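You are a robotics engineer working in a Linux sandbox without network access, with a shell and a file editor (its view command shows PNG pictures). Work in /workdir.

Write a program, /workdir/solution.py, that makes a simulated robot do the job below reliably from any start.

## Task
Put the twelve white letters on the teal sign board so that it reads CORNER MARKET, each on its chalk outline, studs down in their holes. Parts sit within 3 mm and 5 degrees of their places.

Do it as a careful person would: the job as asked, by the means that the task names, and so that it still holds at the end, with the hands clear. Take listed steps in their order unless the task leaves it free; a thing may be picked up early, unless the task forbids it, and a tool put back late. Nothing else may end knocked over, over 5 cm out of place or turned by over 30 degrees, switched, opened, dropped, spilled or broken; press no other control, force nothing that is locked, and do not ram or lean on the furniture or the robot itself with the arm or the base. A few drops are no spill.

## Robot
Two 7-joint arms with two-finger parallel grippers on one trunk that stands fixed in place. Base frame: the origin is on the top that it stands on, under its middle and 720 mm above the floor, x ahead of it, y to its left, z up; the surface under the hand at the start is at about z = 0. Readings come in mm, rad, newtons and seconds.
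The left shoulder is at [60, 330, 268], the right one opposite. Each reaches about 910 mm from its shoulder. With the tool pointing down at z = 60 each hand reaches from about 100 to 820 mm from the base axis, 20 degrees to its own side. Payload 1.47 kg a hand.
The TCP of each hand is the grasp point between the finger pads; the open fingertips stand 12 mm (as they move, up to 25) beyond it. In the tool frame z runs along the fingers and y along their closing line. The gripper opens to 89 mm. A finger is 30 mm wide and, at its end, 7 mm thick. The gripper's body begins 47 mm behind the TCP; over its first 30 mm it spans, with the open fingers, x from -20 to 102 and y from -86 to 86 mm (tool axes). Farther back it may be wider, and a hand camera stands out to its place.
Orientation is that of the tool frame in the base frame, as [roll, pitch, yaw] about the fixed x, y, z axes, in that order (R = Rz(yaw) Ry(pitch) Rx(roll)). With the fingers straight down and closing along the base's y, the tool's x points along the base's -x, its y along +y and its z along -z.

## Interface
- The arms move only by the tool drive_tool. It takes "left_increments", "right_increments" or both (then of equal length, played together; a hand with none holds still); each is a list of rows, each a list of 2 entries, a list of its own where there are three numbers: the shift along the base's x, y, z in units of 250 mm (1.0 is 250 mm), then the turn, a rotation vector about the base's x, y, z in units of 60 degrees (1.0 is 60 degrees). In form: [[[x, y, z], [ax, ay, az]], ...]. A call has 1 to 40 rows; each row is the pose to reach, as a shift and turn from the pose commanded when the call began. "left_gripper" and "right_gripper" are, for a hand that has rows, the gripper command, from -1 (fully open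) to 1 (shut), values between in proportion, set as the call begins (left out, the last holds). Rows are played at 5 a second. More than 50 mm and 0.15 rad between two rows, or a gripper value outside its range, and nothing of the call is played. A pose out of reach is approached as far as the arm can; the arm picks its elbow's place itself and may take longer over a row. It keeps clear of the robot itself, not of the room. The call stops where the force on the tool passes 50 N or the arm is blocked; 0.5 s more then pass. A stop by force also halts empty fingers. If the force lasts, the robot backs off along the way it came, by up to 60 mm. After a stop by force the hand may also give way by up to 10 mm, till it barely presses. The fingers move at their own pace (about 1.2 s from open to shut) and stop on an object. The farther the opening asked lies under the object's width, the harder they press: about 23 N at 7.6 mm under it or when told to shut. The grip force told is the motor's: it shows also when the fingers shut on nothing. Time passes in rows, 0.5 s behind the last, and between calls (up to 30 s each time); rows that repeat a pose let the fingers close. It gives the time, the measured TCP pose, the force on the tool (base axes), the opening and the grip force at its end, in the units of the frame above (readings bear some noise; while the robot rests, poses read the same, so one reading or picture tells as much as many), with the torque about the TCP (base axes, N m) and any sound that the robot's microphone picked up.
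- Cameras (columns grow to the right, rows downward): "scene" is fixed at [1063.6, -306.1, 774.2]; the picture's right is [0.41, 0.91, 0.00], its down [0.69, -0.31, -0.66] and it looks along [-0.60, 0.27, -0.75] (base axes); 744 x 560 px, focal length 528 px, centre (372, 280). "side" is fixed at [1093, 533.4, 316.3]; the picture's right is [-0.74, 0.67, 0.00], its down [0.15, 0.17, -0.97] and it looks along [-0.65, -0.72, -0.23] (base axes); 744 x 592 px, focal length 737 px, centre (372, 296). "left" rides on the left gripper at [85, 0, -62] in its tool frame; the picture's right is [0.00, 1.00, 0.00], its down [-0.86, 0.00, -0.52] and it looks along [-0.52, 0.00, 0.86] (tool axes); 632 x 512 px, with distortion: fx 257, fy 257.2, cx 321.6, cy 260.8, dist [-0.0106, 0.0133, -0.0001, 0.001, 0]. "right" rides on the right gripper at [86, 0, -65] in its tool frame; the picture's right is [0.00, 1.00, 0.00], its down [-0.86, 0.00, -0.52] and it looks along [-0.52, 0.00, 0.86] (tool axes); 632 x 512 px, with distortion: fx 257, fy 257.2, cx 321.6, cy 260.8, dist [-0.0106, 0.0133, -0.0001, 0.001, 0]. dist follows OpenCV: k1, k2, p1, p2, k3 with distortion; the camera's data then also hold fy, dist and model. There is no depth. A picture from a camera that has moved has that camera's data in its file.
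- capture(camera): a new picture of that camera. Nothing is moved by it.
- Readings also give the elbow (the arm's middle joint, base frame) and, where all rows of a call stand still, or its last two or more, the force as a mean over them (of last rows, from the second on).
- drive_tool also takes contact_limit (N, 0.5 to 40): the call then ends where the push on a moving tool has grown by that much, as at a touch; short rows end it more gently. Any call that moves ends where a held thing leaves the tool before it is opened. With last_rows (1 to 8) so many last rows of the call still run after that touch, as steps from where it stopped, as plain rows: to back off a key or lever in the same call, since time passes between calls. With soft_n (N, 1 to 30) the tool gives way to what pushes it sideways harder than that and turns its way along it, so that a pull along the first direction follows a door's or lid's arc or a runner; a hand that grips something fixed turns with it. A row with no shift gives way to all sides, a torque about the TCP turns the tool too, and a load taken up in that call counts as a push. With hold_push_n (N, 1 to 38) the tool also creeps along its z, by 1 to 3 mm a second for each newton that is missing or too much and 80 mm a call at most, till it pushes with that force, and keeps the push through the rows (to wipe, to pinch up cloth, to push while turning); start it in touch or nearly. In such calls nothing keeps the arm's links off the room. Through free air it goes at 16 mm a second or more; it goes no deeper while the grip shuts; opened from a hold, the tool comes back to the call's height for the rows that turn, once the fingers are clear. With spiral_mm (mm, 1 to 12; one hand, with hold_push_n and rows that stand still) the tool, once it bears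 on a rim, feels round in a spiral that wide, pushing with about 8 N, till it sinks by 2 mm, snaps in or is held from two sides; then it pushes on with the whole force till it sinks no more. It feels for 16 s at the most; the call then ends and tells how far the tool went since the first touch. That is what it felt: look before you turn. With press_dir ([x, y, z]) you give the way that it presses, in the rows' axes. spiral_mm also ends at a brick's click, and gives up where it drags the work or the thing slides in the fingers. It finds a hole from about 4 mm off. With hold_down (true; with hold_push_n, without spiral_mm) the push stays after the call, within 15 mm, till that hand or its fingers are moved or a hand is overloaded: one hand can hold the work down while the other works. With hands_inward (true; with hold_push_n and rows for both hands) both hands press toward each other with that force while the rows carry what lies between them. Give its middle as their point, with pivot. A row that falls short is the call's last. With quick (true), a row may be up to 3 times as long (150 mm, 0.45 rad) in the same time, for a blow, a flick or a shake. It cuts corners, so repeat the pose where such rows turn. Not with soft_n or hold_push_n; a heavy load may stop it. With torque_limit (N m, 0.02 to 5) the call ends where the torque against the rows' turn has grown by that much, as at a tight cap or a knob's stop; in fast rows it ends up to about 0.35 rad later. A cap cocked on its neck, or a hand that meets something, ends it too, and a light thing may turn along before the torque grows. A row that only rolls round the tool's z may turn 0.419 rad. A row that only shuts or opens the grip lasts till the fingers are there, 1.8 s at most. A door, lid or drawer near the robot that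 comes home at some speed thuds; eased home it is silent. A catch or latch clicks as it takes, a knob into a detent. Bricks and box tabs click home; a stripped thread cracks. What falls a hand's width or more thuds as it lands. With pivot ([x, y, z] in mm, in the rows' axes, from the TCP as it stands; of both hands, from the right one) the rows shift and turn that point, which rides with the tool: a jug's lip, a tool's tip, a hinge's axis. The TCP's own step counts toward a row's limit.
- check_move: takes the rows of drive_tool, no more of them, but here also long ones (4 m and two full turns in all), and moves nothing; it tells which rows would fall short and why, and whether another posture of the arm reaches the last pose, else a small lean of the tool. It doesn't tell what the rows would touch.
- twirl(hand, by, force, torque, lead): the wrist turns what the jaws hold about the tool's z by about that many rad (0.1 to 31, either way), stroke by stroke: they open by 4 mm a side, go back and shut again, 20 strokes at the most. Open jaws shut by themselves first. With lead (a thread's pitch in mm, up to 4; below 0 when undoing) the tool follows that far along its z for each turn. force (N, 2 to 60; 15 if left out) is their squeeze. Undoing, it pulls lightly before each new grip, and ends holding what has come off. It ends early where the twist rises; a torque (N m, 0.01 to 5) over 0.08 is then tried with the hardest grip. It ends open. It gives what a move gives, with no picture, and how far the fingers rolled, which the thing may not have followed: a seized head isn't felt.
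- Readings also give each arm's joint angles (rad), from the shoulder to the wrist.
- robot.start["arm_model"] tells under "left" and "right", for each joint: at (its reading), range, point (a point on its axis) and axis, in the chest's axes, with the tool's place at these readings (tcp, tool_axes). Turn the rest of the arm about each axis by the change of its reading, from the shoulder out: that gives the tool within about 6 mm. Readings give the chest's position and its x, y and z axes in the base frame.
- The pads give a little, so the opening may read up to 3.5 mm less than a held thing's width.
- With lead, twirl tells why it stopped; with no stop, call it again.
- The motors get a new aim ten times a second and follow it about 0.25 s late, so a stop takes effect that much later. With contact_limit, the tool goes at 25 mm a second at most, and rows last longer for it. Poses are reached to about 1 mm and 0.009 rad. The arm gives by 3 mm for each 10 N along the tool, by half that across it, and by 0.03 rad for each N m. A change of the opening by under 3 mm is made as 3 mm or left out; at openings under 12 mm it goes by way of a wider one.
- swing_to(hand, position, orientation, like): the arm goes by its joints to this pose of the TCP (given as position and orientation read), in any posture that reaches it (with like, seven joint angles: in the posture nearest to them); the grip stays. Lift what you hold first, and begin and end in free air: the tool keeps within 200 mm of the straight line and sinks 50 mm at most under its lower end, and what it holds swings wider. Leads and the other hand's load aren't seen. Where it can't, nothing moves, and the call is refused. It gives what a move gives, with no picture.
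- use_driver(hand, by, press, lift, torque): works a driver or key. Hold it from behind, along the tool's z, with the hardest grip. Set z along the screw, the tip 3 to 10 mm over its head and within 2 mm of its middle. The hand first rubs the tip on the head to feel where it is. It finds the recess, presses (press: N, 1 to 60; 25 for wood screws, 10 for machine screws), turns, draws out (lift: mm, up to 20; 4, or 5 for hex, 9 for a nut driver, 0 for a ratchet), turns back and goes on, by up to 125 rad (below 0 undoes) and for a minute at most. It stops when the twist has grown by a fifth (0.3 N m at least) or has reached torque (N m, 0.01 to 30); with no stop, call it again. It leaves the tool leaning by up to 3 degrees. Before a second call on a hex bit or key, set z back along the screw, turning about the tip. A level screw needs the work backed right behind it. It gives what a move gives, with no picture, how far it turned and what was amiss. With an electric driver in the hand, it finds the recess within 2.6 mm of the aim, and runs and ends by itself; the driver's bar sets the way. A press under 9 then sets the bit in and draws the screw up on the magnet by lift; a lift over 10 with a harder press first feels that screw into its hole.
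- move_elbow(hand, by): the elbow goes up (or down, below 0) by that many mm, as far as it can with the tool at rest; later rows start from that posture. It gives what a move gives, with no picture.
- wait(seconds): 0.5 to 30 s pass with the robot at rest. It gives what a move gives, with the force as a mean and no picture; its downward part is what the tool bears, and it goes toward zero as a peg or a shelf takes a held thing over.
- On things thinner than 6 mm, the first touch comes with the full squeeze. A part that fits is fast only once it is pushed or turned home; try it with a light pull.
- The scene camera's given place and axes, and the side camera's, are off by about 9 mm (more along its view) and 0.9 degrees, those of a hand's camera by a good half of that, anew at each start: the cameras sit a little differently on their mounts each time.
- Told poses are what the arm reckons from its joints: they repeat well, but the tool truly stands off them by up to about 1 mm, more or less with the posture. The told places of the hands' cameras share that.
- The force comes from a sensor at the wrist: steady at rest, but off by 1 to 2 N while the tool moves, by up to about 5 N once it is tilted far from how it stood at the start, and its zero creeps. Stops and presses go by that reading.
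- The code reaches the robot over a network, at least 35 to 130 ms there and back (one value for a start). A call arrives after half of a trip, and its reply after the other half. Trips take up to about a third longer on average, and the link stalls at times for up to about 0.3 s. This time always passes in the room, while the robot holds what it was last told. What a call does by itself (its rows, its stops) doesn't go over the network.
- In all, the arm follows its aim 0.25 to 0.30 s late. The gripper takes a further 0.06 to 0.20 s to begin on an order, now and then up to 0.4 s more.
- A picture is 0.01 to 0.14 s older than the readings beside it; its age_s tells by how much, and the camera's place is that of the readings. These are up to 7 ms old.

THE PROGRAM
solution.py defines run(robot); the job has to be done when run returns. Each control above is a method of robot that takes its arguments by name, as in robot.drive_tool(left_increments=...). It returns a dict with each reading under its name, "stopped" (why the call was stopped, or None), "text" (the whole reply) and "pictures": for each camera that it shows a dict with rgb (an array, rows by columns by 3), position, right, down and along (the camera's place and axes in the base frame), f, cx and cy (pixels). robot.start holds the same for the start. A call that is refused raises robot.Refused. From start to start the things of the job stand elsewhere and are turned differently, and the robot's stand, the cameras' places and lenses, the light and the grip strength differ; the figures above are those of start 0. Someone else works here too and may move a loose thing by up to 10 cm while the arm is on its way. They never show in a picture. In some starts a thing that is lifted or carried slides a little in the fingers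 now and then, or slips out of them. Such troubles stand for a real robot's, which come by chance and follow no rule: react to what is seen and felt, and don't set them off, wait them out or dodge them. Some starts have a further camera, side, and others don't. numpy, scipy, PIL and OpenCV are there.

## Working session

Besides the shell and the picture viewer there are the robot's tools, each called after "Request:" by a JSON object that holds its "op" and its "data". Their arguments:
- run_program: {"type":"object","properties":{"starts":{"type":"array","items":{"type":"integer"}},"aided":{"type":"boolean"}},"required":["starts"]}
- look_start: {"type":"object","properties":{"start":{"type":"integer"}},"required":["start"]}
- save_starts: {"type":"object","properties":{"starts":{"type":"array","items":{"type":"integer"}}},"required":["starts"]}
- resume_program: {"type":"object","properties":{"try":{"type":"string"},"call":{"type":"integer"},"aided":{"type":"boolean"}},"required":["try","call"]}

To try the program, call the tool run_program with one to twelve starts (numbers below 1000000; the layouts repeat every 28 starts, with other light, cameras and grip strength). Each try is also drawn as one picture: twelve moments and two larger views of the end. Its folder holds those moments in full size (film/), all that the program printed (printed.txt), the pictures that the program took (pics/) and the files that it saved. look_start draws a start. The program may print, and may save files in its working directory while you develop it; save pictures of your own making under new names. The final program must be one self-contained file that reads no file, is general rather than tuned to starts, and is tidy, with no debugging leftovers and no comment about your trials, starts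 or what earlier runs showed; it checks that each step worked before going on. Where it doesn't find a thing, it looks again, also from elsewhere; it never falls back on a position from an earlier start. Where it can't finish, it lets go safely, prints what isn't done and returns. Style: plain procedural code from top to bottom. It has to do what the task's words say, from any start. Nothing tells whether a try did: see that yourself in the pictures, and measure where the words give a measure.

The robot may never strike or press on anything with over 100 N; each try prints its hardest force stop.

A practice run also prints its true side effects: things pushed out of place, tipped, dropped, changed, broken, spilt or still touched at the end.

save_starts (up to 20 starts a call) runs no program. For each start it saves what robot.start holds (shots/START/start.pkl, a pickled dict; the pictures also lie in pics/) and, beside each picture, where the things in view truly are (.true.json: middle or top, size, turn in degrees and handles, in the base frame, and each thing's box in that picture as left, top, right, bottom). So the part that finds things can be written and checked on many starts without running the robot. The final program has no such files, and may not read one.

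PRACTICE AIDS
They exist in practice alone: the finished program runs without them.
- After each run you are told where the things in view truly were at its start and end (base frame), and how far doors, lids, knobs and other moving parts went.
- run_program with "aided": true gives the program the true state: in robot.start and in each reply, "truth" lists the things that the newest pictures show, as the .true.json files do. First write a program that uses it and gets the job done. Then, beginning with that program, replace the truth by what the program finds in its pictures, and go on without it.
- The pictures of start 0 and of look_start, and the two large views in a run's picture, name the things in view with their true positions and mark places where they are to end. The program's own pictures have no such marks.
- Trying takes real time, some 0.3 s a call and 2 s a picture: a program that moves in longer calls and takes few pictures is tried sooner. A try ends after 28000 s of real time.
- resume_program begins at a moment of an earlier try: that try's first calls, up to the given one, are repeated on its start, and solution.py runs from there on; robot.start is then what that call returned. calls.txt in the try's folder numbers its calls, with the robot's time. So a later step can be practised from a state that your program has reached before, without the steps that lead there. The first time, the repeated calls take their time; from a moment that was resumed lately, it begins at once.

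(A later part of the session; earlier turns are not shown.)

```bash
cd /workdir && cat src/p7_plan.py
```

```text
# ---------------------------------------------------------------- choosing grips and where to set a letter down

PLAY = 4.0  # the gap between an open finger and the letter
REGRIP = 3.0  # the cost of setting a letter down and taking it anew
BACK_OFF, LIFT = 50.0, 60.0


def contacts(name, axes, pads, side):
    """For each place of a pad: how far out it meets the letter, and the corners of the patch that it touches."""
    form, closing = shape(name), axes[:, 1]
    walls = form.walls[form.wall_normals @ closing * side > 0.2]
    points = at_height(form.flat[::5], THICK * (side > 0)) if closing[2] else walls
    points = (np.r_[points, form.pins[::3]] - (0, 0, THICK / 2)).astype(np.float32)
    across = (points @ (np.eye(3)[:, :2] if closing[2] else np.c_[UP, np.cross(UP, closing)])).T.astype(np.float32)
    x, out, z = (points @ axes * (1, side, 1)).T.astype(np.float32)
    beside, behind = np.abs(x - pads[:, :1]), pads[:, 1:] - z
    outmost = np.where((beside < 16.5) & (behind > -1.5), out, -99).max(1)
    touched = (beside < 13.5) & (behind > 1.5) & (behind < 32) & (out > outmost[:, None] - 0.4)
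    touched[:, -len(form.pins[::3]):] = False
    low, high = (sign * np.where(touched, sign * across[:, None], -99).max(2).T for sign in (-1, 1))
    return outmost, low, high


@lru_cache(None)
def grips(name):
    """The ways to hold a letter: the tool's poses in its frame, the widths, and costs that grow as the hold gets worse."""
    form = shape(name)
    sides = np.roll(form.rings[0], -1, 0) - form.rings[0]
    closings = np.r_[at_height(circle(24)[:12], 0), outward(unit(sides[norm(sides) > 20])), [UP]]
    closings = closings[[i for i in range(len(closings)) if not (np.abs(closings[:i] @ closings[i]) > 0.9995).any()]]
    pads = grid(np.arange(-18, 19, 4.5), np.arange(-10.5, 22, 3.5)).astype(np.float32)
    found = []
    for closing in closings:
        for approach in turn(np.outer(np.arange(24) * np.pi / 12, closing)) @ ((1, 0, 0) if closing[2] else UP):
            axes = np.c_[np.cross(closing, approach), closing, approach]
            (right, low, high), (left, other_low, other_high) = (contacts(name, axes, pads, side) for side in (1, -1))
            width, overlap = right + left, np.minimum(high, other_high) - np.maximum(low, other_low)
            spread = np.minimum(norm(high - low), norm(other_high - other_low))
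            depth = pads[:, 1] - ((form.hull - (0, 0, THICK / 2)) @ approach).min()
            good = ((spread > 5) & (depth < 52) & (overlap[:, 0] > 3) & (overlap[:, 1] > -0.15 * width)
                    & (width > 10) & (width < 88 - 2 * PLAY))
            cost = (np.clip(8 - overlap[:, 1], 0, 20) / 10 + np.clip(12 - overlap[:, 0], 0, 9) / 12
                    + np.clip(22 - spread, 0, 20) / 30 + np.clip(28 - width, 0, 15) / 20
                    + np.abs(pads[:, 0]) / 60)[good]
            origins = np.c_[pads[good, 0], (right - left)[good] / 2, pads[good, 1] - fingertip(width[good])] @ axes.T
            for rolled in (axes, axes * [-1, -1, 1]):
                found.append((frame(rolled, origins + (0, 0, THICK / 2)), width[good], cost, np.full(len(cost), len(found))))
    return SimpleNamespace(**dict(zip(("poses", "widths", "costs", "kinds"), map(np.concatenate, zip(*found)))))


def lean_of(poses):
    return np.arccos(np.clip(-poses[..., 2, 2], -1, 1))


def crowding(poses, widths, room):
    """The cost of having the hand at these poses, open and shut on such widths: inf where it would touch anything."""
    costs = np.where(lean_of(poses) < 1.2, lean_of(poses) ** 2, np.inf)
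    for width in np.unique(np.round(widths / 2) * 2):
        blades, rest = hand_skin(width + 2 * PLAY)
        blades = np.r_[blades, hand_skin(width)[0]]
        checks = (blades[::11], room.tight, 1.8, 0), (rest, room.wide, 6, 14), (blades, room.tight, 1.8, 0), (blades, room.fair, -99, 3)
        for points, heights, least, ample in checks:
            some = np.nonzero(np.isfinite(costs) & (np.round(widths / 2) * 2 == width))[0]
            points = apply(poses[some].astype(np.float32), points.astype(np.float32))
            gaps = (points[..., 2] - height_at(heights, points)).min(1)
            costs[some] += np.where(gaps < least, np.inf, np.clip(ample - gaps, 0, 8) / 12)
    return costs


@lru_cache(None)
def level_top(height):
    heights = np.full(MAP_SIZE, height, np.float32)
    return SimpleNamespace(tight=heights, fair=heights, wide=heights)


def resting_costs(name, options, spare):
    """The cost of each grip for each of a letter's rests on a bare top, with some height to spare."""
    return np.array([crowding(rest @ options.poses, options.widths, level_top(spare)) for rest in rests(name)])


@lru_cache(None)
def routes(name):
    """For each rest of a letter: the cost of all that it takes to get it onto the board, and the grip to begin with."""
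    options, resting = grips(name), resting_costs(name, grips(name), 0.6)
    upright = (np.abs(options.poses[:, 1, 1]) > 0.999) & (lean_of(options.poses) < 0.3)
    onward = np.where(upright, crowding(options.poses, options.widths, level_top(0)), np.inf)
    for _ in range(3):
        totals = REGRIP + resting + options.costs + onward
        ahead = totals.min(1) + rests(name)[:, 2] @ np.r_[shape(name).middle, 1] / 15
        onward = np.minimum(onward, (resting + ahead[:, None]).min(0))
    return SimpleNamespace(resting=resting, ahead=ahead, first=totals.argmin(1))


def place_poses(cell, hand, name):
    """The empty places on the board for a letter, each with the poses that fill it."""
    taken = [letter.place for letter in cell.letters]
    return [(i, cell.boards[hand] @ frame(turn(spin * UP), (x, y, 0))) for i, (wanted, x, y) in enumerate(PLACES)
            if wanted == name and i not in taken for spin in (0, np.pi)[:1 + (name in REVERSIBLE)]]


def fits_in(name, pose, room):
    """Whether nothing lies where a letter's body is to go."""
    points = apply(pose, at_height(shape(name).flat, 0))
    return (height_at(room.tight, points) < points[:, 2] + 4).all()


def reach(cell, hand, poses, room, swivels=(0.0,)):
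    """Postures for tool poses from which the hand can also back off and rise, with their costs (inf for none)."""
    joints, costs = postures(cell, hand, poses, room, swivels)
    some = np.nonzero(np.isfinite(costs))[0]
    if len(some):
        further = np.stack([poses[some] @ shift(-BACK_OFF * UP), shift(LIFT * UP) @ poses[some]])
        others, reached = solve(cell.arms[hand], further, np.stack([joints[some]] * 2))
        near_robot = off_robot(apply(poses[some], hand_skin(66)[1][::3])).min(1) < 12
        costs[some[~(reached & arm_clear(cell.arms[hand], others, room)).all(0) | near_robot]] = np.inf
    return joints, 0.15 * costs


def free_spots(cell, hand, room, near):
    """Spots of bare table that are wide enough to turn a letter over in, and well within the hand's reach."""
    width = distance_inside(height_at(room.tight, TABLE) < cell.board[2, 3] - 20)
    to_edge = np.minimum(cell.to_edge, 400 - np.abs(TABLE[..., 1]))
    own, other = (norm(TABLE - cell.arms[side].point[0, :2]) for side in (hand, HANDS[hand == "left"]))
    awkward = np.maximum(np.abs(own - 450) - 130, 0) + np.maximum(360 - other, 0) + 2.4 * np.maximum(150 - to_edge, 0)
    worth = np.minimum(width, 95) / 40 - awkward / 120 - norm(TABLE - near) / 600
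    cramped = off_robot(np.dstack([TABLE, np.full(TABLE.shape[:2], 100.0)])) < 180
    worth[(width < 55) | (to_edge < 80) | (own > 760) | cramped] = -np.inf
    spots, costs = [], []
    while np.isfinite(worth.max()) and len(spots) < 16:
        spots.append(TABLE.reshape(-1, 2)[worth.argmax()])
        costs.append(2.4 - worth.max())
        worth[norm(TABLE - spots[-1]) < 60] = -np.inf
    return np.array(spots).reshape(-1, 2), np.array(costs)


def stopover(cell, hand, letter, rest, grip, width, room):
    """Where on the table a letter can be set down in a rest and taken up again, and the cost (inf for nowhere)."""
    options, first = grips(letter.name), routes(letter.name).first[rest]
    spots, costs = free_spots(cell, hand, room, letter.pose[:2, 3])
    spins = turn(np.outer(np.arange(12) * np.pi / 6, UP))
    poses = frame(spins, at_height(spots, cell.boards[hand][2, 3] - BOARD_HEIGHT)[:, None]).reshape(-1, 4, 4)
    poses, costs = poses @ rests(letter.name)[rest], np.repeat(costs, len(spins))
    for hold, opening in ((grip, width), (options.poses[first], options.widths[first])):
        costs += crowding(shift(3 * UP) @ poses @ hold, np.full(len(poses), opening), room)
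    poses, costs = poses[np.isfinite(costs)], costs[np.isfinite(costs)]
    costs += reach(cell, hand, poses @ grip, room)[1]
    costs += np.min([reach(cell, taker, poses @ options.poses[first], room)[1] + 0.5 * (taker != hand) for taker in HANDS], 0)
    return (poses[costs.argmin()], costs.min()) if len(costs) else (None, np.inf)


def best_move(cell, hand, letter, options, costs, resting, room, swivels=None, to_board=True):
    """The cheapest of the grips with a pose to carry the letter to; with swivels, one that can also pick it up."""
    some = np.isfinite(costs)
    goals = [(place, pose) for place, pose in place_poses(cell, hand, letter.name)
             if to_board and fits_in(letter.name, pose, room)]
    onward = np.full((len(goals), len(costs)), np.inf)
    for row, (_, pose) in zip(onward, goals):
        steep = some & (lean_of(options.poses) < 0.83)
        row[steep] = crowding(pose @ options.poses[steep], options.widths[steep], room)
        row += 2.5 * lean_of(options.poses)
    totals = costs + np.r_[onward, resting + routes(letter.name).ahead[:, None]]
    goal, grip = np.unravel_index(np.argsort(totals, None)[:np.isfinite(totals).sum()], totals.shape)
    keep = np.sort(np.unique(goal * 9999 + options.kinds[grip], return_index=True)[1])[:700]
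    goal, grip, totals = goal[keep], grip[keep], totals[goal[keep], grip[keep]]
    if swivels:
        distinct_grips, index = np.unique(grip, return_inverse=True)
        totals += reach(cell, hand, letter.pose @ options.poses[distinct_grips], room, swivels)[1][index]
    direct = np.nonzero((goal < len(goals)) & np.isfinite(totals))[0]
    if len(direct):
        totals[direct] += reach(cell, hand, np.array([goals[i][1] for i in goal[direct]]) @ options.poses[grip[direct]], room)[1]
    for i in np.argsort(totals)[:min(8, np.isfinite(totals).sum())]:
        pose, width = options.poses[grip[i]], options.widths[grip[i]]
        if goal[i] < len(goals):
            place, target, extra = goals[goal[i]][0], inverse(cell.boards[hand]) @ goals[goal[i]][1], 0
        else:
            place, (target, extra) = None, stopover(cell, hand, letter, goal[i] - len(goals), pose, width, room)
        if np.isfinite(extra):
            return SimpleNamespace(hand=hand, grip=pose, width=width, place=place, target=target, swivels=swivels,
                                   cost=totals[i] + 0.4 * extra)
    return None


def plan_pick(cell, letter, hands):
    """The best way for one of the hands to take a letter, with where it is to go, or None."""
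    room, options = obstacles(cell, without=letter), grips(letter.name)
    gap = rest_gap(cell, letter.name, letter.pose[None], cell.firm)[0]
    grounded = shift(-gap * (abs(gap) < 2.5) * UP) @ letter.pose
    costs = options.costs + crowding(grounded @ options.poses, options.widths, room)
    for grip in cell.failed[letter.name]:
        costs += 0.6 * (apart(options.poses, grip)[1] < 0.4)
    for swivels in ((0.0,), SWIVELS):
        moves = [best_move(cell, hand, letter, options, costs, routes(letter.name).resting, room, swivels) for hand in hands]
        if any(moves):
            return min(filter(None, moves), key=lambda move: move.cost + 0.4 * (move.hand in cell.parked))
    return None
```

```bash
cd /workdir && cat src/p8_survey.py
```

```text
# ---------------------------------------------------------------- getting to know the table

def teal_middle(view):
    """The middle of the teal patch that a picture shows on the table, or None."""
    pixels = np.argwhere(cv2.erode(teal(view).astype(np.uint8), disc(2)))[:, ::-1]
    points = on_level(view, pixels, BOARD_HEIGHT)
    points = points[((points[:, :2] > TABLE[0, 0]) & (points[:, :2] < TABLE[-1, -1])).all(1)]
    return np.median(points, 0) if len(points) > 500 else None


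def sweep(cell, hand):
    """Pictures of a hand's half of the table, from high above."""
    room, views = level_top(100), []
    set_opening(cell, hand, 20)
    for row, y in enumerate((60, 220) if hand == "left" else (-110, -280)):
        for x in (790, 620, 450, 280, 120)[::1 - 2 * row]:
            directions = [slanted(tilt, np.pi * (x > 500)) for tilt in (0, 0.3, 0.6)]
            views.append(look(cell, hand, np.array([x, y, 15.0]), directions, 255, room, np.array([0, np.pi])))
    return list(filter(None, views))


def find_board(cell):
    """Roughly where the board lies, seen by the fixed camera or else by the hands' cameras; None if by none."""
    spot = teal_middle(make_view(cell.robot.start["pictures"]["scene"], "scene", None, 0))
    for hand in HANDS:
        if spot is None:
            spots = [spot for spot in map(teal_middle, sweep(cell, hand)) if spot is not None]
            spot = np.median(spots, 0) if spots else None
    return spot


def calibrate(cell, hand, spot):
    """Measure the board and the mount of a hand's camera together; returns the pictures, or none if that fails."""
    side, sightings = np.pi / 2 * (1 if hand == "left" else -1), []
    set_opening(cell, hand, 20)
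    stances = [(0.2, np.pi, 0), (0.5, side, -side), (0.45, -side, -side), (0.45, 0, np.pi), (0.5, np.pi, np.pi),
               (0.3, side, side), (0.4, 0, 0), (0.3, np.pi, -side), (0.3, 0, -side), (0.4, side, 0)]
    for tilt, bearing, roll in stances:
        view = look(cell, hand, spot, [slanted(tilt, bearing)], 220, level_top(45), np.array([roll]))
        pairs = view and match_holes(view)
        if pairs:
            sightings.append((view, *pairs))
            spot = rough_board(*sightings[0])[:3, 3]
        if len(sightings) >= 5:
            board, mount, residual = adjust(sightings)
            if residual < 0.5:
                cell.boards[hand], cell.mount[hand] = board, mount
                return [view for view, _, _ in sightings]
    return []


def neutral_warmth(cell, views):
    """What white looks like to a camera, judged from the table's wood beside the jig."""
    pixels, warmths = grid(np.arange(4, 630, 4), np.arange(4, 290, 4)), []
    for view in views:
        points = on_level(view, pixels, 0)
        wood = (height_at(cell.ground, points) < 6) & (np.abs(points[:, :2] - (455, 0)) < (335, 380)).all(1)
        warmths.append(sample(chroma(view.rgb), pixels[wood]))
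    return np.median(np.concatenate(warmths)) - 0.22


def first_views(cell):
    """Calibrate both cameras and map the table; returns the pictures taken, or none if the board isn't found."""
    spot, views = find_board(cell), []
    for hand in HANDS:
        own = [] if spot is None else calibrate(cell, hand, spot)
        if not own:
            return []
        cell.board = cell.boards[hand].copy()
        cell.board[:3, 3] = np.mean([board[:3, 3] for board in cell.boards.values()], 0)
        cell.ground = jig_heights(cell.board)
        for view in own:
            view.pose = view.told @ cell.mount[hand]
        own += sweep(cell, hand)
        cell.neutral[hand] = neutral_warmth(cell, own)
        views += [prepare(view, cell.neutral[hand]) for view in own]
    cell.firm = cv2.erode(cell.ground, disc(3))
    map_table(cell, views)
    return views


def views_round(cell, point, distance, count):
    """Pictures of a point from several sides, by the hand whose shoulder is better placed for it."""
    room, views = obstacles(cell), []
    gaps = {hand: norm(point[:2] - cell.arms[hand].point[0, :2]) for hand in HANDS}
    for hand in sorted(HANDS, key=lambda hand: abs(gaps[hand] - 420) + 120 * (hand in cell.parked)):
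        outwards = np.angle((point - cell.arms[hand].point[0]) @ [1, 1j, 0])
        for bearing in outwards + np.pi * np.array([0.4, 1, -0.4, 0, 0.7, -0.7]):
            if len(views) < count:
                set_opening(cell, hand, 20)
                view = look(cell, hand, point, [slanted(tilt, bearing) for tilt in (0.45, 0.25)], distance, room)
                views += [view] if view else []
    return views


def follow_board(cell, view):
    """Shift the board's pose to where a close picture shows its holes, since it has a little play in the jig."""
    holes, rim = apply(cell.boards[view.hand], HOLES), at_height(4.5 * circle(8), 1)
    holes = holes[[not hidden(view, hole + rim, cell.board, cell.letters).any() for hole in holes]]
    offsets = on_level(view, view.spots, cell.boards[view.hand][2, 3])[:, None] - holes
    weights = (norm(offsets) < 2.5) * unit(view.pose[:3, 3] - holes)[:, 2] ** 6
    drift = np.tensordot(weights, offsets, 2) / (weights.sum() + 0.1) * (1, 1, 0)
    cell.boards = {hand: shift(drift) @ board for hand, board in cell.boards.items()}


def others_than(cell, letter):
    return [other for other in cell.letters if other is not letter]


def tracked(cell, letter, pose, views, spread=0.2):
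    """The best fit of a letter near a pose, the same way up."""
    tilts = spread * np.r_[[(0, 0, 0)], np.eye(3), -np.eye(3)]
    others = others_than(cell, letter)
    poses, scores, _ = fit_edges(letter.name, varied(pose, tilts), views, (6, 5, 4, 3), 4.0, cell.board, others)
    poses = np.r_[pose[None], poses[np.argsort(-scores)[:3]]]
    return max(judged(cell, letter.name, poses, views, others), key=lambda fit: fit.score)


def misplacement(cell, letter, pose, hand):
    """How far a pose is from a letter's place on the board, as a share of what is allowed."""
    name, x, y = PLACES[letter.place]
    goals = cell.boards[hand] @ frame(turn(np.outer((0, np.pi)[:1 + (name in REVERSIBLE)], UP)), (x, y, 0))
    distance, angle = apart(goals, pose)
    return np.maximum(distance / 3, angle / np.radians(5)).min()


def recheck(cell, letter, views):
    """Bring what is known of a letter into line with new pictures; it is forgotten if they don't show it there."""
    views = views_of(views, middle(letter.name, letter.pose), 3)
    if len(views) < 2:
        return
    if letter.place is None:
        fit = refit(cell, letter, views, others_than(cell, letter))
    else:
        fit = tracked(cell, letter, letter.pose, views)
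    if not is_sure(fit):
        cell.letters = others_than(cell, letter)
    elif letter.place is None or misplacement(cell, letter, fit.pose, views[0].hand) > 0.85:
        letter.pose, letter.place = fit.pose, None


def rescan(cell, point, radius, views):
    """Go over the loose letters round a point; returns the white spots there that stay in doubt."""
    for letter in list(cell.letters):
        if letter.place is None and norm(middle(letter.name, letter.pose)[:2] - point[:2]) < radius:
            recheck(cell, letter, views)
    return find_letters(cell, views, norm(TABLE - point[:2]) < radius + 35) if views else []


def settle_doubts(cell, spots):
    """Look closer at doubtful spots while any letter is missing."""
    for spot in spots:
        point = np.r_[spot, height_at(cell.ground, spot) + 15]
        if len(cell.letters) < len(PLACES) and unexplained(cell, spot[None])[0] and off_robot(point) > 35:
            rescan(cell, point, 35, views_round(cell, point, 190, 3))


def survey(cell, views=None):
    """Find the loose letters on the whole table."""
    views = views or [view for hand in sorted(HANDS, key=cell.parked.__contains__) for view in sweep(cell, hand)]
    cell.letters = [letter for letter in cell.letters if letter.place is not None]
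    settle_doubts(cell, rescan(cell, cell.board[:3, 3], np.inf, views))


def recover(cell, letter):
    """Find a letter anew after trouble with it, and go over its neighbours."""
    point = np.r_[middle(letter.name, letter.pose)[:2], 25]
    views = views_round(cell, point, 215, 4)
    if letter.place is not None:
        recheck(cell, letter, views)
    if letter.place is None:
        cell.letters = others_than(cell, letter)
    doubts = rescan(cell, point, 110, views)
    if len(cell.letters) < len(PLACES):
        fit = find_fallen(cell, letter, views) if views else None
        cell.letters += [fit] if is_sure(fit) else []
    settle_doubts(cell, doubts)
```

```bash
cd /workdir && cat src/p9_run.py; cat dev/trace.py dev/drop.py dev/nodrop.py dev/ed.py
```

```text
# ---------------------------------------------------------------- handling a letter

def retreat(cell, hand):
    """Draw an open hand back along its fingers."""
    drive(cell, hand, cell.aim[hand] @ shift(-BACK_OFF * UP), 15)


def rise(cell, hand, height=LIFT):
    return drive(cell, hand, shift(height * UP) @ cell.aim[hand], 12)


def approach(cell, letter, move):
    """Bring the open hand before a letter; returns whether it got there."""
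    hand, grasp = move.hand, letter.pose @ move.grip
    joints, cost = reach(cell, hand, grasp[None], obstacles(cell, without=letter), move.swivels)
    before = grasp @ shift(-BACK_OFF * UP)
    joints = solve(cell.arms[hand], before, joints[0])[0]
    set_opening(cell, hand, move.width + 2 * PLAY)
    return np.isfinite(cost[0]) and travel(cell, hand, before, joints, obstacles(cell))


def take(cell, letter, move):
    """Check that a letter is still where it was, grip it and lift it; returns whether it was gripped."""
    hand = move.hand
    fit = tracked(cell, letter, letter.pose, [capture(cell, hand)])
    distance, angle = apart(fit.pose, letter.pose)
    if not is_sure(fit) or distance > 6 or angle > 0.15:
        return False
    letter.pose = fit.pose
    grasp = letter.pose @ move.grip
    drive(cell, hand, grasp @ shift(-(BACK_OFF - 8) * UP))
    drive(cell, hand, grasp, 5, contact_limit=4)
    if apart(tool_pose(cell, hand), grasp)[0] > 3.5:
        retreat(cell, hand)
        return False
    drive(cell, hand, cell.aim[hand], opening=0)
    if not still_holds(cell, hand) or abs(opening_of(cell, hand) + 1 - move.width) > 6:
        set_opening(cell, hand, move.width + 2 * PLAY)
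        retreat(cell, hand)
        return False
    cell.held, cell.in_hand = letter, inverse(tool_pose(cell, hand)) @ letter.pose
    rise(cell, hand)
    return True


def fit_held(name, view, in_hand, board):
    """The pose in the tool frame at which a picture shows a held letter, and the share of its edges that show."""
    view.colour_weight = 0.25  # in the hand's shade a letter takes on the colours round it
    centre = shift(middle(name, in_hand))
    slides = grid((-8, 0, 8), (0,), (-8, 0, 8), (0,), np.arange(-4, 5) * 0.15, (0,))
    poses = view.tool @ centre @ nudge(slides) @ inverse(centre) @ in_hand
    for reaches, spacing in (((6, 5, 4, 3), 4.0), ((3, 2.5, 2, 1.5, 1.2, 1, 1, 1), 2.0)):
        poses, scores, shares = fit_edges(name, np.r_[[view.tool @ in_hand], poses], [view], reaches, spacing, board)
        slid = inverse(view.tool @ centre) @ poses @ inverse(in_hand) @ centre
        scores -= np.abs(np.c_[slid[:, :3, 3], rotvec(slid[:, :3, :3])]) @ (0.7, 2, 0.7, 80, 30, 80)
        order = np.argsort(-scores)
        poses, shares = poses[order][distinct(poses[order], 8, 0.03)], shares[order]
    return inverse(view.tool) @ poses[0], shares[0]


def measure_held(cell, hand):
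    """Measure how the letter lies in the fingers, and the board if it is below; returns whether the letter shows."""
    if not still_holds(cell, hand):
        return False
    view = capture(cell, hand)
    in_hand, share = fit_held(cell.held.name, view, cell.in_hand, cell.board)
    if share > 0.45:
        cell.in_hand = in_hand
    cell.held.pose = view.tool @ cell.in_hand
    follow_board(cell, view)
    return share > 0.45


def replan(cell, move, to_board):
    """Where to carry the held letter, with the grip as it has turned out; None if there is no such place."""
    options = SimpleNamespace(poses=inverse(cell.in_hand)[None], widths=np.array([move.width]), costs=np.zeros(1),
                              kinds=np.zeros(1, int))
    resting = resting_costs(cell.held.name, options, -2)
    return best_move(cell, move.hand, cell.held, options, options.costs, resting, obstacles(cell), to_board=to_board)


def target_of(cell, move):
    """The pose that the held letter is to end in; a place on the board goes with the board."""
    return move.target if move.place is None else cell.boards[move.hand] @ move.target


def carry(cell, move):
    """Bring the held letter over its target; returns whether it got there."""
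    room, above = obstacles(cell), shift(LIFT * UP) @ target_of(cell, move) @ inverse(cell.in_hand)
    joints, cost = postures(cell, move.hand, above[None], room, SWIVELS[:3])
    return np.isfinite(cost[0]) and travel(cell, move.hand, above, joints[0], room)


def height_over(cell, move):
    """How high the held letter is over its target."""
    middles = [middle(cell.held.name, pose) for pose in (tool_pose(cell, move.hand) @ cell.in_hand, target_of(cell, move))]
    return middles[0][2] - middles[1][2]


def lower(cell, move, offset, step, **options):
    """Move the held letter to an offset from its target; returns how high over the target it then is."""
    drive(cell, move.hand, shift(offset) @ target_of(cell, move) @ inverse(cell.in_hand), step, **options)
    return height_over(cell, move)


def press(cell, move, force, twist):
    """Push the held letter down and twist it to and fro, giving way sideways; returns how high it then is."""
    centre = shift((cell.aim[move.hand] @ cell.in_hand)[:3, 3])
    twists = frame(turn(np.outer(twist * np.array([0, 0, 1, 1, 0, -1, -1, 0, 0]), UP)))
    follow(cell, move.hand, centre @ twists @ inverse(centre) @ cell.aim[move.hand],
           hold_push_n=force, soft_n=1.5, press_dir=[0, 0, -1])
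    cell.aim[move.hand] = tool_pose(cell, move.hand)
    return height_over(cell, move)


def feel_in(cell, move, offsets):
    """Try the holes at one offset after another, and let the studs' tips find them; returns whether it is home."""
    if lower(cell, move, 35 * UP, 15) > 40:
        return False
    for offset in at_height(offsets, 0):
        if lower(cell, move, offset + (STUD_LENGTH + 4) * UP, 5, contact_limit=4) > STUD_LENGTH + 7:
            return False
        height = lower(cell, move, offset - 2 * UP, 2, contact_limit=3) if still_holds(cell, move.hand) else np.inf
        if height > STUD_LENGTH + 3 or not still_holds(cell, move.hand):
            return False
        if height > 0.5:
            height = press(cell, move, 8, 0)
        if 2.5 < height < STUD_LENGTH - 2:
            height = press(cell, move, 12, 0.03)
        if height < STUD_LENGTH - 3:
            return height < 3.5
    return False


def insert(cell, move):
    """Lower the held letter's studs into their holes; returns whether it went home."""
    for offsets in (np.zeros((1, 2)), np.r_[[(0, 0)], 1.5 * circle(5)], np.r_[[(0, 0)], 2.5 * circle(8)]):
        if feel_in(cell, move, offsets):
            return True
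        rise(cell, move.hand, LIFT - height_over(cell, move))
        if not measure_held(cell, move.hand) or apart(move.grip, inverse(cell.in_hand))[1] > 0.25:
            return False
    return False


def set_down(cell, move):
    """Lower the held letter till it touches."""
    lower(cell, move, 45 * UP, 15)
    if lower(cell, move, 8 * UP, 5, contact_limit=3) < 10 and still_holds(cell, move.hand):
        lower(cell, move, -6 * UP, 2, contact_limit=2)


def let_go(cell, hand):
    """Open the fingers, draw them back, and note where the letter was left."""
    cell.held.pose, cell.held = tool_pose(cell, hand) @ cell.in_hand, None
    if still_holds(cell, hand):
        drive(cell, hand, cell.aim[hand], opening=opening_of(cell, hand) + 2 * PLAY)
    retreat(cell, hand)


def release(cell, move):
    """Let go of the letter; returns whether it then shows at its target."""
    letter, hand = cell.held, move.hand
    let_go(cell, hand)
    view = capture(cell, hand)
    follow_board(cell, view)
    letter.pose, letter.place = target_of(cell, move), move.place
    fit = tracked(cell, letter, letter.pose, [view])
    if letter.place is None and is_sure(fit):
        letter.pose = fit.pose
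        return apart(fit.pose, move.target)[1] < 0.3
    return is_sure(fit) and misplacement(cell, letter, fit.pose, hand) < 0.85


def put_back(cell, hand, pose, joints):
    """Bring a letter that is still held to where it was lifted, if possible, and lower it till it rests."""
    if still_holds(cell, hand):
        travel(cell, hand, pose, joints, obstacles(cell))
    if still_holds(cell, hand):
        drive(cell, hand, shift(-cell.aim[hand][2, 3] * UP) @ cell.aim[hand], 3, contact_limit=3)
    let_go(cell, hand)


def deliver(cell, move):
    """Carry the held letter to the board or to a stopover and let go; returns whether that went as planned."""
    hand, to_board = move.hand, True
    lifted = cell.aim[hand], joint_angles(cell, hand)
    measured = measure_held(cell, hand)
    for _ in range(6):
        onward = measured and still_holds(cell, hand) and replan(cell, move, to_board)
        if not onward:
            break
        if carry(cell, onward):
            measured = measure_held(cell, hand)
            distance, angle = apart(inverse(onward.grip), cell.in_hand)
            if not measured or distance > 6 or angle > 0.15:
                continue
            if onward.place is None:
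                set_down(cell, onward)
                return release(cell, onward) and to_board
            if insert(cell, onward):
                return release(cell, onward)
            to_board = False
    put_back(cell, hand, *lifted)
    return False


# ---------------------------------------------------------------- the job

def next_move(cell):
    """The loose letter to handle next, and how; letters that have given trouble come last."""
    loose = [letter for letter in cell.letters if letter.place is None and place_poses(cell, "left", letter.name)]
    working = next(hand for hand in HANDS if hand not in cell.parked)
    here = tool_pose(cell, working)[:3, 3]
    loose.sort(key=lambda letter: 1000 * len(cell.failed[letter.name]) + 400 * (letter.pose[2, 2] < 0.8)
               + norm(letter.pose[:3, 3] - here) - 4 * letter.pose[2, 3])
    for letter in loose:
        move = plan_pick(cell, letter, HANDS)
        if move:
            return letter, move
    return None, None


def check_board(cell):
    """Look at the letters on the board from several sides."""
    halves = apply(cell.board, np.array([(-85, 0, THICK), (85, 0, THICK)]))
    views = [view for point in halves for view in views_round(cell, point, 220, 4)]
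    for letter in list(cell.letters):
        recheck(cell, letter, views)


def missing(cell):
    taken = [letter.place for letter in cell.letters]
    return [name for i, (name, _, _) in enumerate(PLACES) if i not in taken]


def set_letters(cell):
    """Handle one letter after another, till the board is full and checked or nothing helps any more."""
    surveys = 0
    for _ in range(80):
        letter, move = next_move(cell)
        if letter:
            if not approach(cell, letter, move):
                cell.failed[letter.name].append(move.grip)
            elif not (take(cell, letter, move) and deliver(cell, move)):
                cell.failed[letter.name].append(move.grip)
                recover(cell, letter)
        elif not missing(cell):
            check_board(cell)
            if not missing(cell):
                return
        elif surveys < 4:
            surveys += 1
            cell.shunned = {hand: [] for hand in HANDS}
            survey(cell)
        else:
            return


def run(robot):
    start = robot.start
    cell = SimpleNamespace(robot=robot, readings=dict(start), arms={hand: make_arm(start, hand) for hand in HANDS},
                           parked=set(), letters=[], held=None, in_hand=None, boards={}, neutral={},
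                           mount={hand: np.eye(4) for hand in HANDS}, shunned={hand: [] for hand in HANDS},
                           failed={name: [] for name in OUTLINES})
    cell.aim = {hand: tool_pose(cell, hand) for hand in HANDS}
    views = first_views(cell)
    if not views:
        print("Not done: the sign board wasn't found, so no letter is set.")
        return
    survey(cell, views)
    del views
    set_letters(cell)
    for hand in HANDS:
        park(cell, hand)
    print("Not done: these letters aren't set: " + " ".join(missing(cell)) if missing(cell) else "All letters are set.")


# ======== development tracing
import time as _t, pickle as _p, collections as _c, traceback as _tb
np.set_printoptions(precision=1,suppress=True,linewidth=220)
_S=SimpleNamespace(n=0,cell=None,t0=_t.time(),last=None,recs=[],fit=None,f=open('log.txt','w'),cnt=_c.Counter(),truth={},dumps=[],rng=None,ev=[])
def _log(*a): print('[%d %.0f|%d]'%(_S.n,_S.cell.readings['clock'] if _S.cell else 0,_t.time()-_S.t0),*a,flush=True,file=_S.f)
def _desc(l,pose=None):
    p=l.pose if pose is None else pose; c=apply(p,np.array([[0,0,4.]]))[0]
    return '%s(%.0f,%.0f,%.0f y%.0f t%.0f)'%(l.name,*c,np.degrees(np.arctan2(p[1,0],p[0,0])),np.degrees(np.arccos(np.clip(p[2,2],-1,1))))
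def _d6(a,b): return '%s %s'%(a[:3,3]-b[:3,3],np.degrees(rotvec(a[:3,:3]@b[:3,:3].T)))
def _wrap(name):
    def deco(f):
        g=globals()[name]; globals()[name]=lambda *a,**k: f(g,*a,**k)
    return deco
class _Proxy:
    def __init__(s,r): s.r=r; s.start=r.start; s.Refused=r.Refused
    def __getattr__(s,name):
        def call(**k):
            try: r=getattr(s.r,name)(**k)
            except s.r.Refused as e:
                _S.cnt['refused']+=1; _log('  REFUSED',name,str(e)[:150],*([np.round(k['position']),'now',np.round(joint_angles(_S.cell,k['hand']),2).tolist(),'to',np.round(k['like'],2).tolist()] if name=='swing_to' else [])); raise
            if name=='capture': _S.truth=r.get('truth')
            st=r.get('stopped')
            if st and ('contact_limit' not in k or 'left the' in st):
                _log('  STOP',name,st[:140]); _S.cnt['slip' if 'left the' in st else 'stop']+=1
            return r
        return call
_mv=make_view
def make_view(pic,hand,tool,opening):
    v=_mv(pic,hand,tool,opening); v.raw=v.rgb.astype(np.uint8); v.no=_S.n; _S.n+=hand!='scene'; _S.last=v; v.truth=_S.truth; return v
def _pack(tag,v,**k):
    return dict(tag=tag,no=v.no,png=cv2.imencode('.png',v.raw)[1],pose=v.pose,told=v.told,tool=v.tool,focal=v.focal,centre=v.centre,hand=v.hand,opening=v.opening,inside=np.packbits(v.inside),
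        letters=[(l.name,l.pose,l.place) for l in _S.cell.letters],truth=v.truth,**k)
def _keep(tag,v,**k): _S.recs.append(_pack(tag,v,**k))
def _dump(tag,**k):
    c=_S.cell; import zlib
    _S.dumps.append(dict(tag=tag,no=_S.n,board=c.board,boards=dict(c.boards),clutter=zlib.compress(c.clutter.astype(np.float16).tobytes()),to_edge=c.to_edge,letters=[(l.name,l.pose,l.place) for l in c.letters],
        readings={k:v for k,v in c.readings.items() if k.startswith(('left_','right_'))},shunned={h:list(v) for h,v in c.shunned.items()},parked=set(c.parked),**k))
@_wrap('find_board')
def _(g,cell):
    _S.cell=cell; _S.rng=np.random.default_rng(int(abs(cell.readings['left_position'][0])*10)); return g(cell)
@_wrap('first_views')
def _(g,cell):
    r=g(cell)
    for h in cell.boards: _log('cal',h,cell.boards[h][:3,3],'yaw %.2f'%np.degrees(rotvec(cell.boards[h][:3,:3]@turn(np.pi*UP))[2]),'mount',_d6(cell.mount[h],np.eye(4)),'neutral %.2f'%cell.neutral[h])
    return r
@_wrap('survey')
def _(g,cell,views=None):
    _S.cnt['survey']+=1; _log('SURVEY'); g(cell,views); _dump('survey')
@_wrap('views_round')
def _(g,*a):
    r=g(*a); _S.round=r
    for v in r: _keep('round',v)
    return r
@_wrap('recover')
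def _(g,cell,l):
    _S.cnt['recover']+=1; p=l.pose; _log('RECOVER',_desc(l)); _dump('recover',name=l.name,pose=p,place=l.place); g(cell,l)
    T=[t for t in _S.truth or [] if t['name']=='cut %s letter'%l.name.lower()]
    _log('  recovered n',len(cell.letters),'truth',[(t.get('centre'),t.get('yaw'),t.get('tilt')) for t in T])
    if len(cell.letters)<12: _S.cnt['unfound']+=1
@_wrap('find_fallen')
def _(g,cell,l,views):
    r=g(cell,l,views); _log('  fallen',r and _desc(r)+'%.0f/%.2f'%(r.score,r.share)); return r
@_wrap('rescan')
def _(g,cell,point,radius,views):
    before=list(cell.letters); r=g(cell,point,radius,views)
    _log('rescan',point[:2],radius,'n',len(cell.letters),'gone',[_desc(l) for l in before if not any(l is k for k in cell.letters)],'new',[_desc(l)+'%.0f/%.2f'%(l.score,l.share) for l in cell.letters if not any(l is k for k in before)],'doubts',np.round(r).astype(int).tolist()); return r
@_wrap('recheck')
def _(g,cell,l,views):
    p,pl=l.pose,l.place; g(cell,l,views); gone=not any(l is k for k in cell.letters)
    if gone or pl is not None and l.place is None or apart(p,l.pose)[0]>4 or apart(p,l.pose)[1]>.1: _log('  recheck',_desc(l,p),pl,'->','GONE' if gone else _desc(l))
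@_wrap('tracked')
def _(g,cell,l,pose,views,*a):
    f=g(cell,l,pose,views,*a)
    if len(views)==1: _keep('track',views[0],name=l.name,start=pose,fit=f.pose,place=l.place)
    _log('  track',l.name,len(views),_d6(f.pose,pose),'%.0f/%.2f'%(f.score,f.share)); return f
@_wrap('fit_held')
def _(g,*a):
    r=g(*a); _S.fit=r; return r
@_wrap('measure_held')
def _(g,cell,hand):
    p=cell.in_hand; n=_S.n; r=g(cell,hand)
    if _S.n>n:
        _keep('held',_S.last,name=cell.held.name,start=_S.last.tool@p,fit=_S.last.tool@_S.fit[0])
        _log('  held',r,_d6(_S.fit[0],p),'%.2f'%_S.fit[1],'w',opening_of(cell,hand))
    return r
def _mdesc(m): return m and '%s w%.0f c%.1f -> %s lean %.0f'%(m.hand,m.width,m.cost,m.place if m.place is not None else m.target[:2,3],np.degrees(lean_of(m.target@m.grip)))
@_wrap('approach')
def _(g,cell,l,m):
    _S.cnt['moves']+=1; _log('TAKE',_desc(l),'lean %.0f'%np.degrees(lean_of(l.pose@m.grip)),_mdesc(m)); r=g(cell,l,m)
    if not r: _log('  approach FAILED'); _S.cnt['approach failed']+=1
    return r
@_wrap('replan')
def _(g,cell,m,tb):
    r=g(cell,m,tb)
    if not r or r.place!=m.place: _log('  replan',_mdesc(r))
    return r
@_wrap('plan_pick')
def _(g,cell,l,hands):
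    r=g(cell,l,hands)
    if not r: _log('  NO PLAN',_desc(l)); _S.cnt['no plan']+=1; _dump('noplan',name=l.name,pose=l.pose)
    return r
for _n in ('take','insert','release'):
    @_wrap(_n)
    def _(g,*a,_n=_n):
        r=g(*a)
        if not r: _log('  '+_n+' FAILED'); _S.cnt[_n+' failed']+=1
        return r
for _n in ('glide','swing_over'):
    @_wrap(_n)
    def _(g,cell,hand,pose,joints,room,_n=_n):
        j0=joint_angles(cell,hand); c0=cell.readings['clock']; _S.gliding=_n=='glide' and cell.held is not None; r=g(cell,hand,pose,joints,room); _S.gliding=False; dj=joint_angles(cell,hand)-joints
        if not r and not cell.readings['stopped']:
            moved=cell.readings['clock']>c0; _S.cnt[_n+(' short' if moved else ' none')]+=1
            _log('  '+_n,'SHORT' if moved else 'NONE',hand,pose[:3,3],'lean %.0f'%np.degrees(lean_of(pose)),'from',np.round(j0,2).tolist(),'to',np.round(joints,2).tolist(),*(['off',_d6(tool_pose(cell,hand),pose),np.round(joint_angles(cell,hand),2).tolist()] if moved else []))
        elif r and abs(dj).max()>.5: _log('   '+_n,'joints differ',dj)
        return r
@_wrap('follow')
def _(g,cell,hand,poses,opening=None,**k):
    if DROP and getattr(_S,'gliding',0) and len(poses)>3 and sum(l.place is not None for l in cell.letters)>=3 and norm((poses[-1]-cell.board)[:2,3]/(190,90))<1 and _S.cnt['forced']<7 and _S.rng.random()<DROP:
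        i=len(poses)-_S.rng.integers(0,min(5,len(poses)-1)); g(cell,hand,poses[:i]); w=opening_of(cell,hand); _S.cnt['forced']+=1; _log('  FORCED DROP',len(poses)-i)
        g(cell,hand,np.concatenate([poses[i-1:i],poses[i:i+2]]),opening=w+20); g(cell,hand,cell.aim[hand][None],opening=0); cell.readings['stopped']='forced'; return False
    r=g(cell,hand,poses,opening,**k)
    if opening==0 and abs(cell.readings[hand+'_wrist_force'][2])>5: _log('   shut F',np.array(cell.readings[hand+'_wrist_force']))
    return r
def _err(cell,m):
    e=(middle(cell.held.name,tool_pose(cell,m.hand)@cell.in_hand)-middle(cell.held.name,target_of(cell,m)))*(1,1,0); return e@tool_pose(cell,m.hand)[:3,:3]
@_wrap('lower')
def _(g,cell,m,off,step,**k):
    r=g(cell,m,off,step,**k)
    if step<5: _log('   lower',np.array(off[:2]),'h %.1f'%r,'err',_err(cell,m)); _S.cnt['probes']+=m.place is not None
    return r
@_wrap('press')
def _(g,cell,m,f,t):
    r=g(cell,m,f,t); _log('   press',f,'h %.1f'%r,'err',_err(cell,m),'F',np.array(cell.readings[m.hand+'_wrist_force'])); return r
@_wrap('put_back')
def _(g,cell,h,*a):
    _log('  PUT BACK holds',still_holds(cell,h),opening_of(cell,h),cell.readings[h+'_finger_force']); _S.cnt['put back']+=still_holds(cell,h); g(cell,h,*a)
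@_wrap('follow_board')
def _(g,cell,v):
    b=cell.boards[v.hand]; g(cell,v); d=(cell.boards[v.hand]-b)[:2,3]
    if norm(d)>.5: _log('   drift',d)
@_wrap('run')
def _(g,robot):
    try: g(_Proxy(robot))
    except Exception: print(_tb.format_exc()[-900:]); raise
    finally:
        c=_S.cell; print(dict(+_S.cnt),'wall %d'%(_t.time()-_S.t0)); _S.f.close()
        if c is not None: _p.dump(dict(recs=_S.recs,dumps=_S.dumps,boards=c.boards,mount=c.mount,neutral=c.neutral),open('recs.pkl','wb'))
DROP=0.45
DROP=0
def sub(path,old,new):
    s=open(path).read(); assert s.count(old)==1,(path,old[:60],s.count(old)); open(path,'w').write(s.replace(old,new))
def cut(path,start,end,new):
    s=open(path).read(); a=s.index(start); b=s.index(end,a) if end else len(s); open(path,'w').write(s[:a]+new+s[b:])
P1,P2,P3,P4,P5,P6,P7,P8,P9=sorted(__import__('glob').glob('/workdir/src/p*.py'))
```

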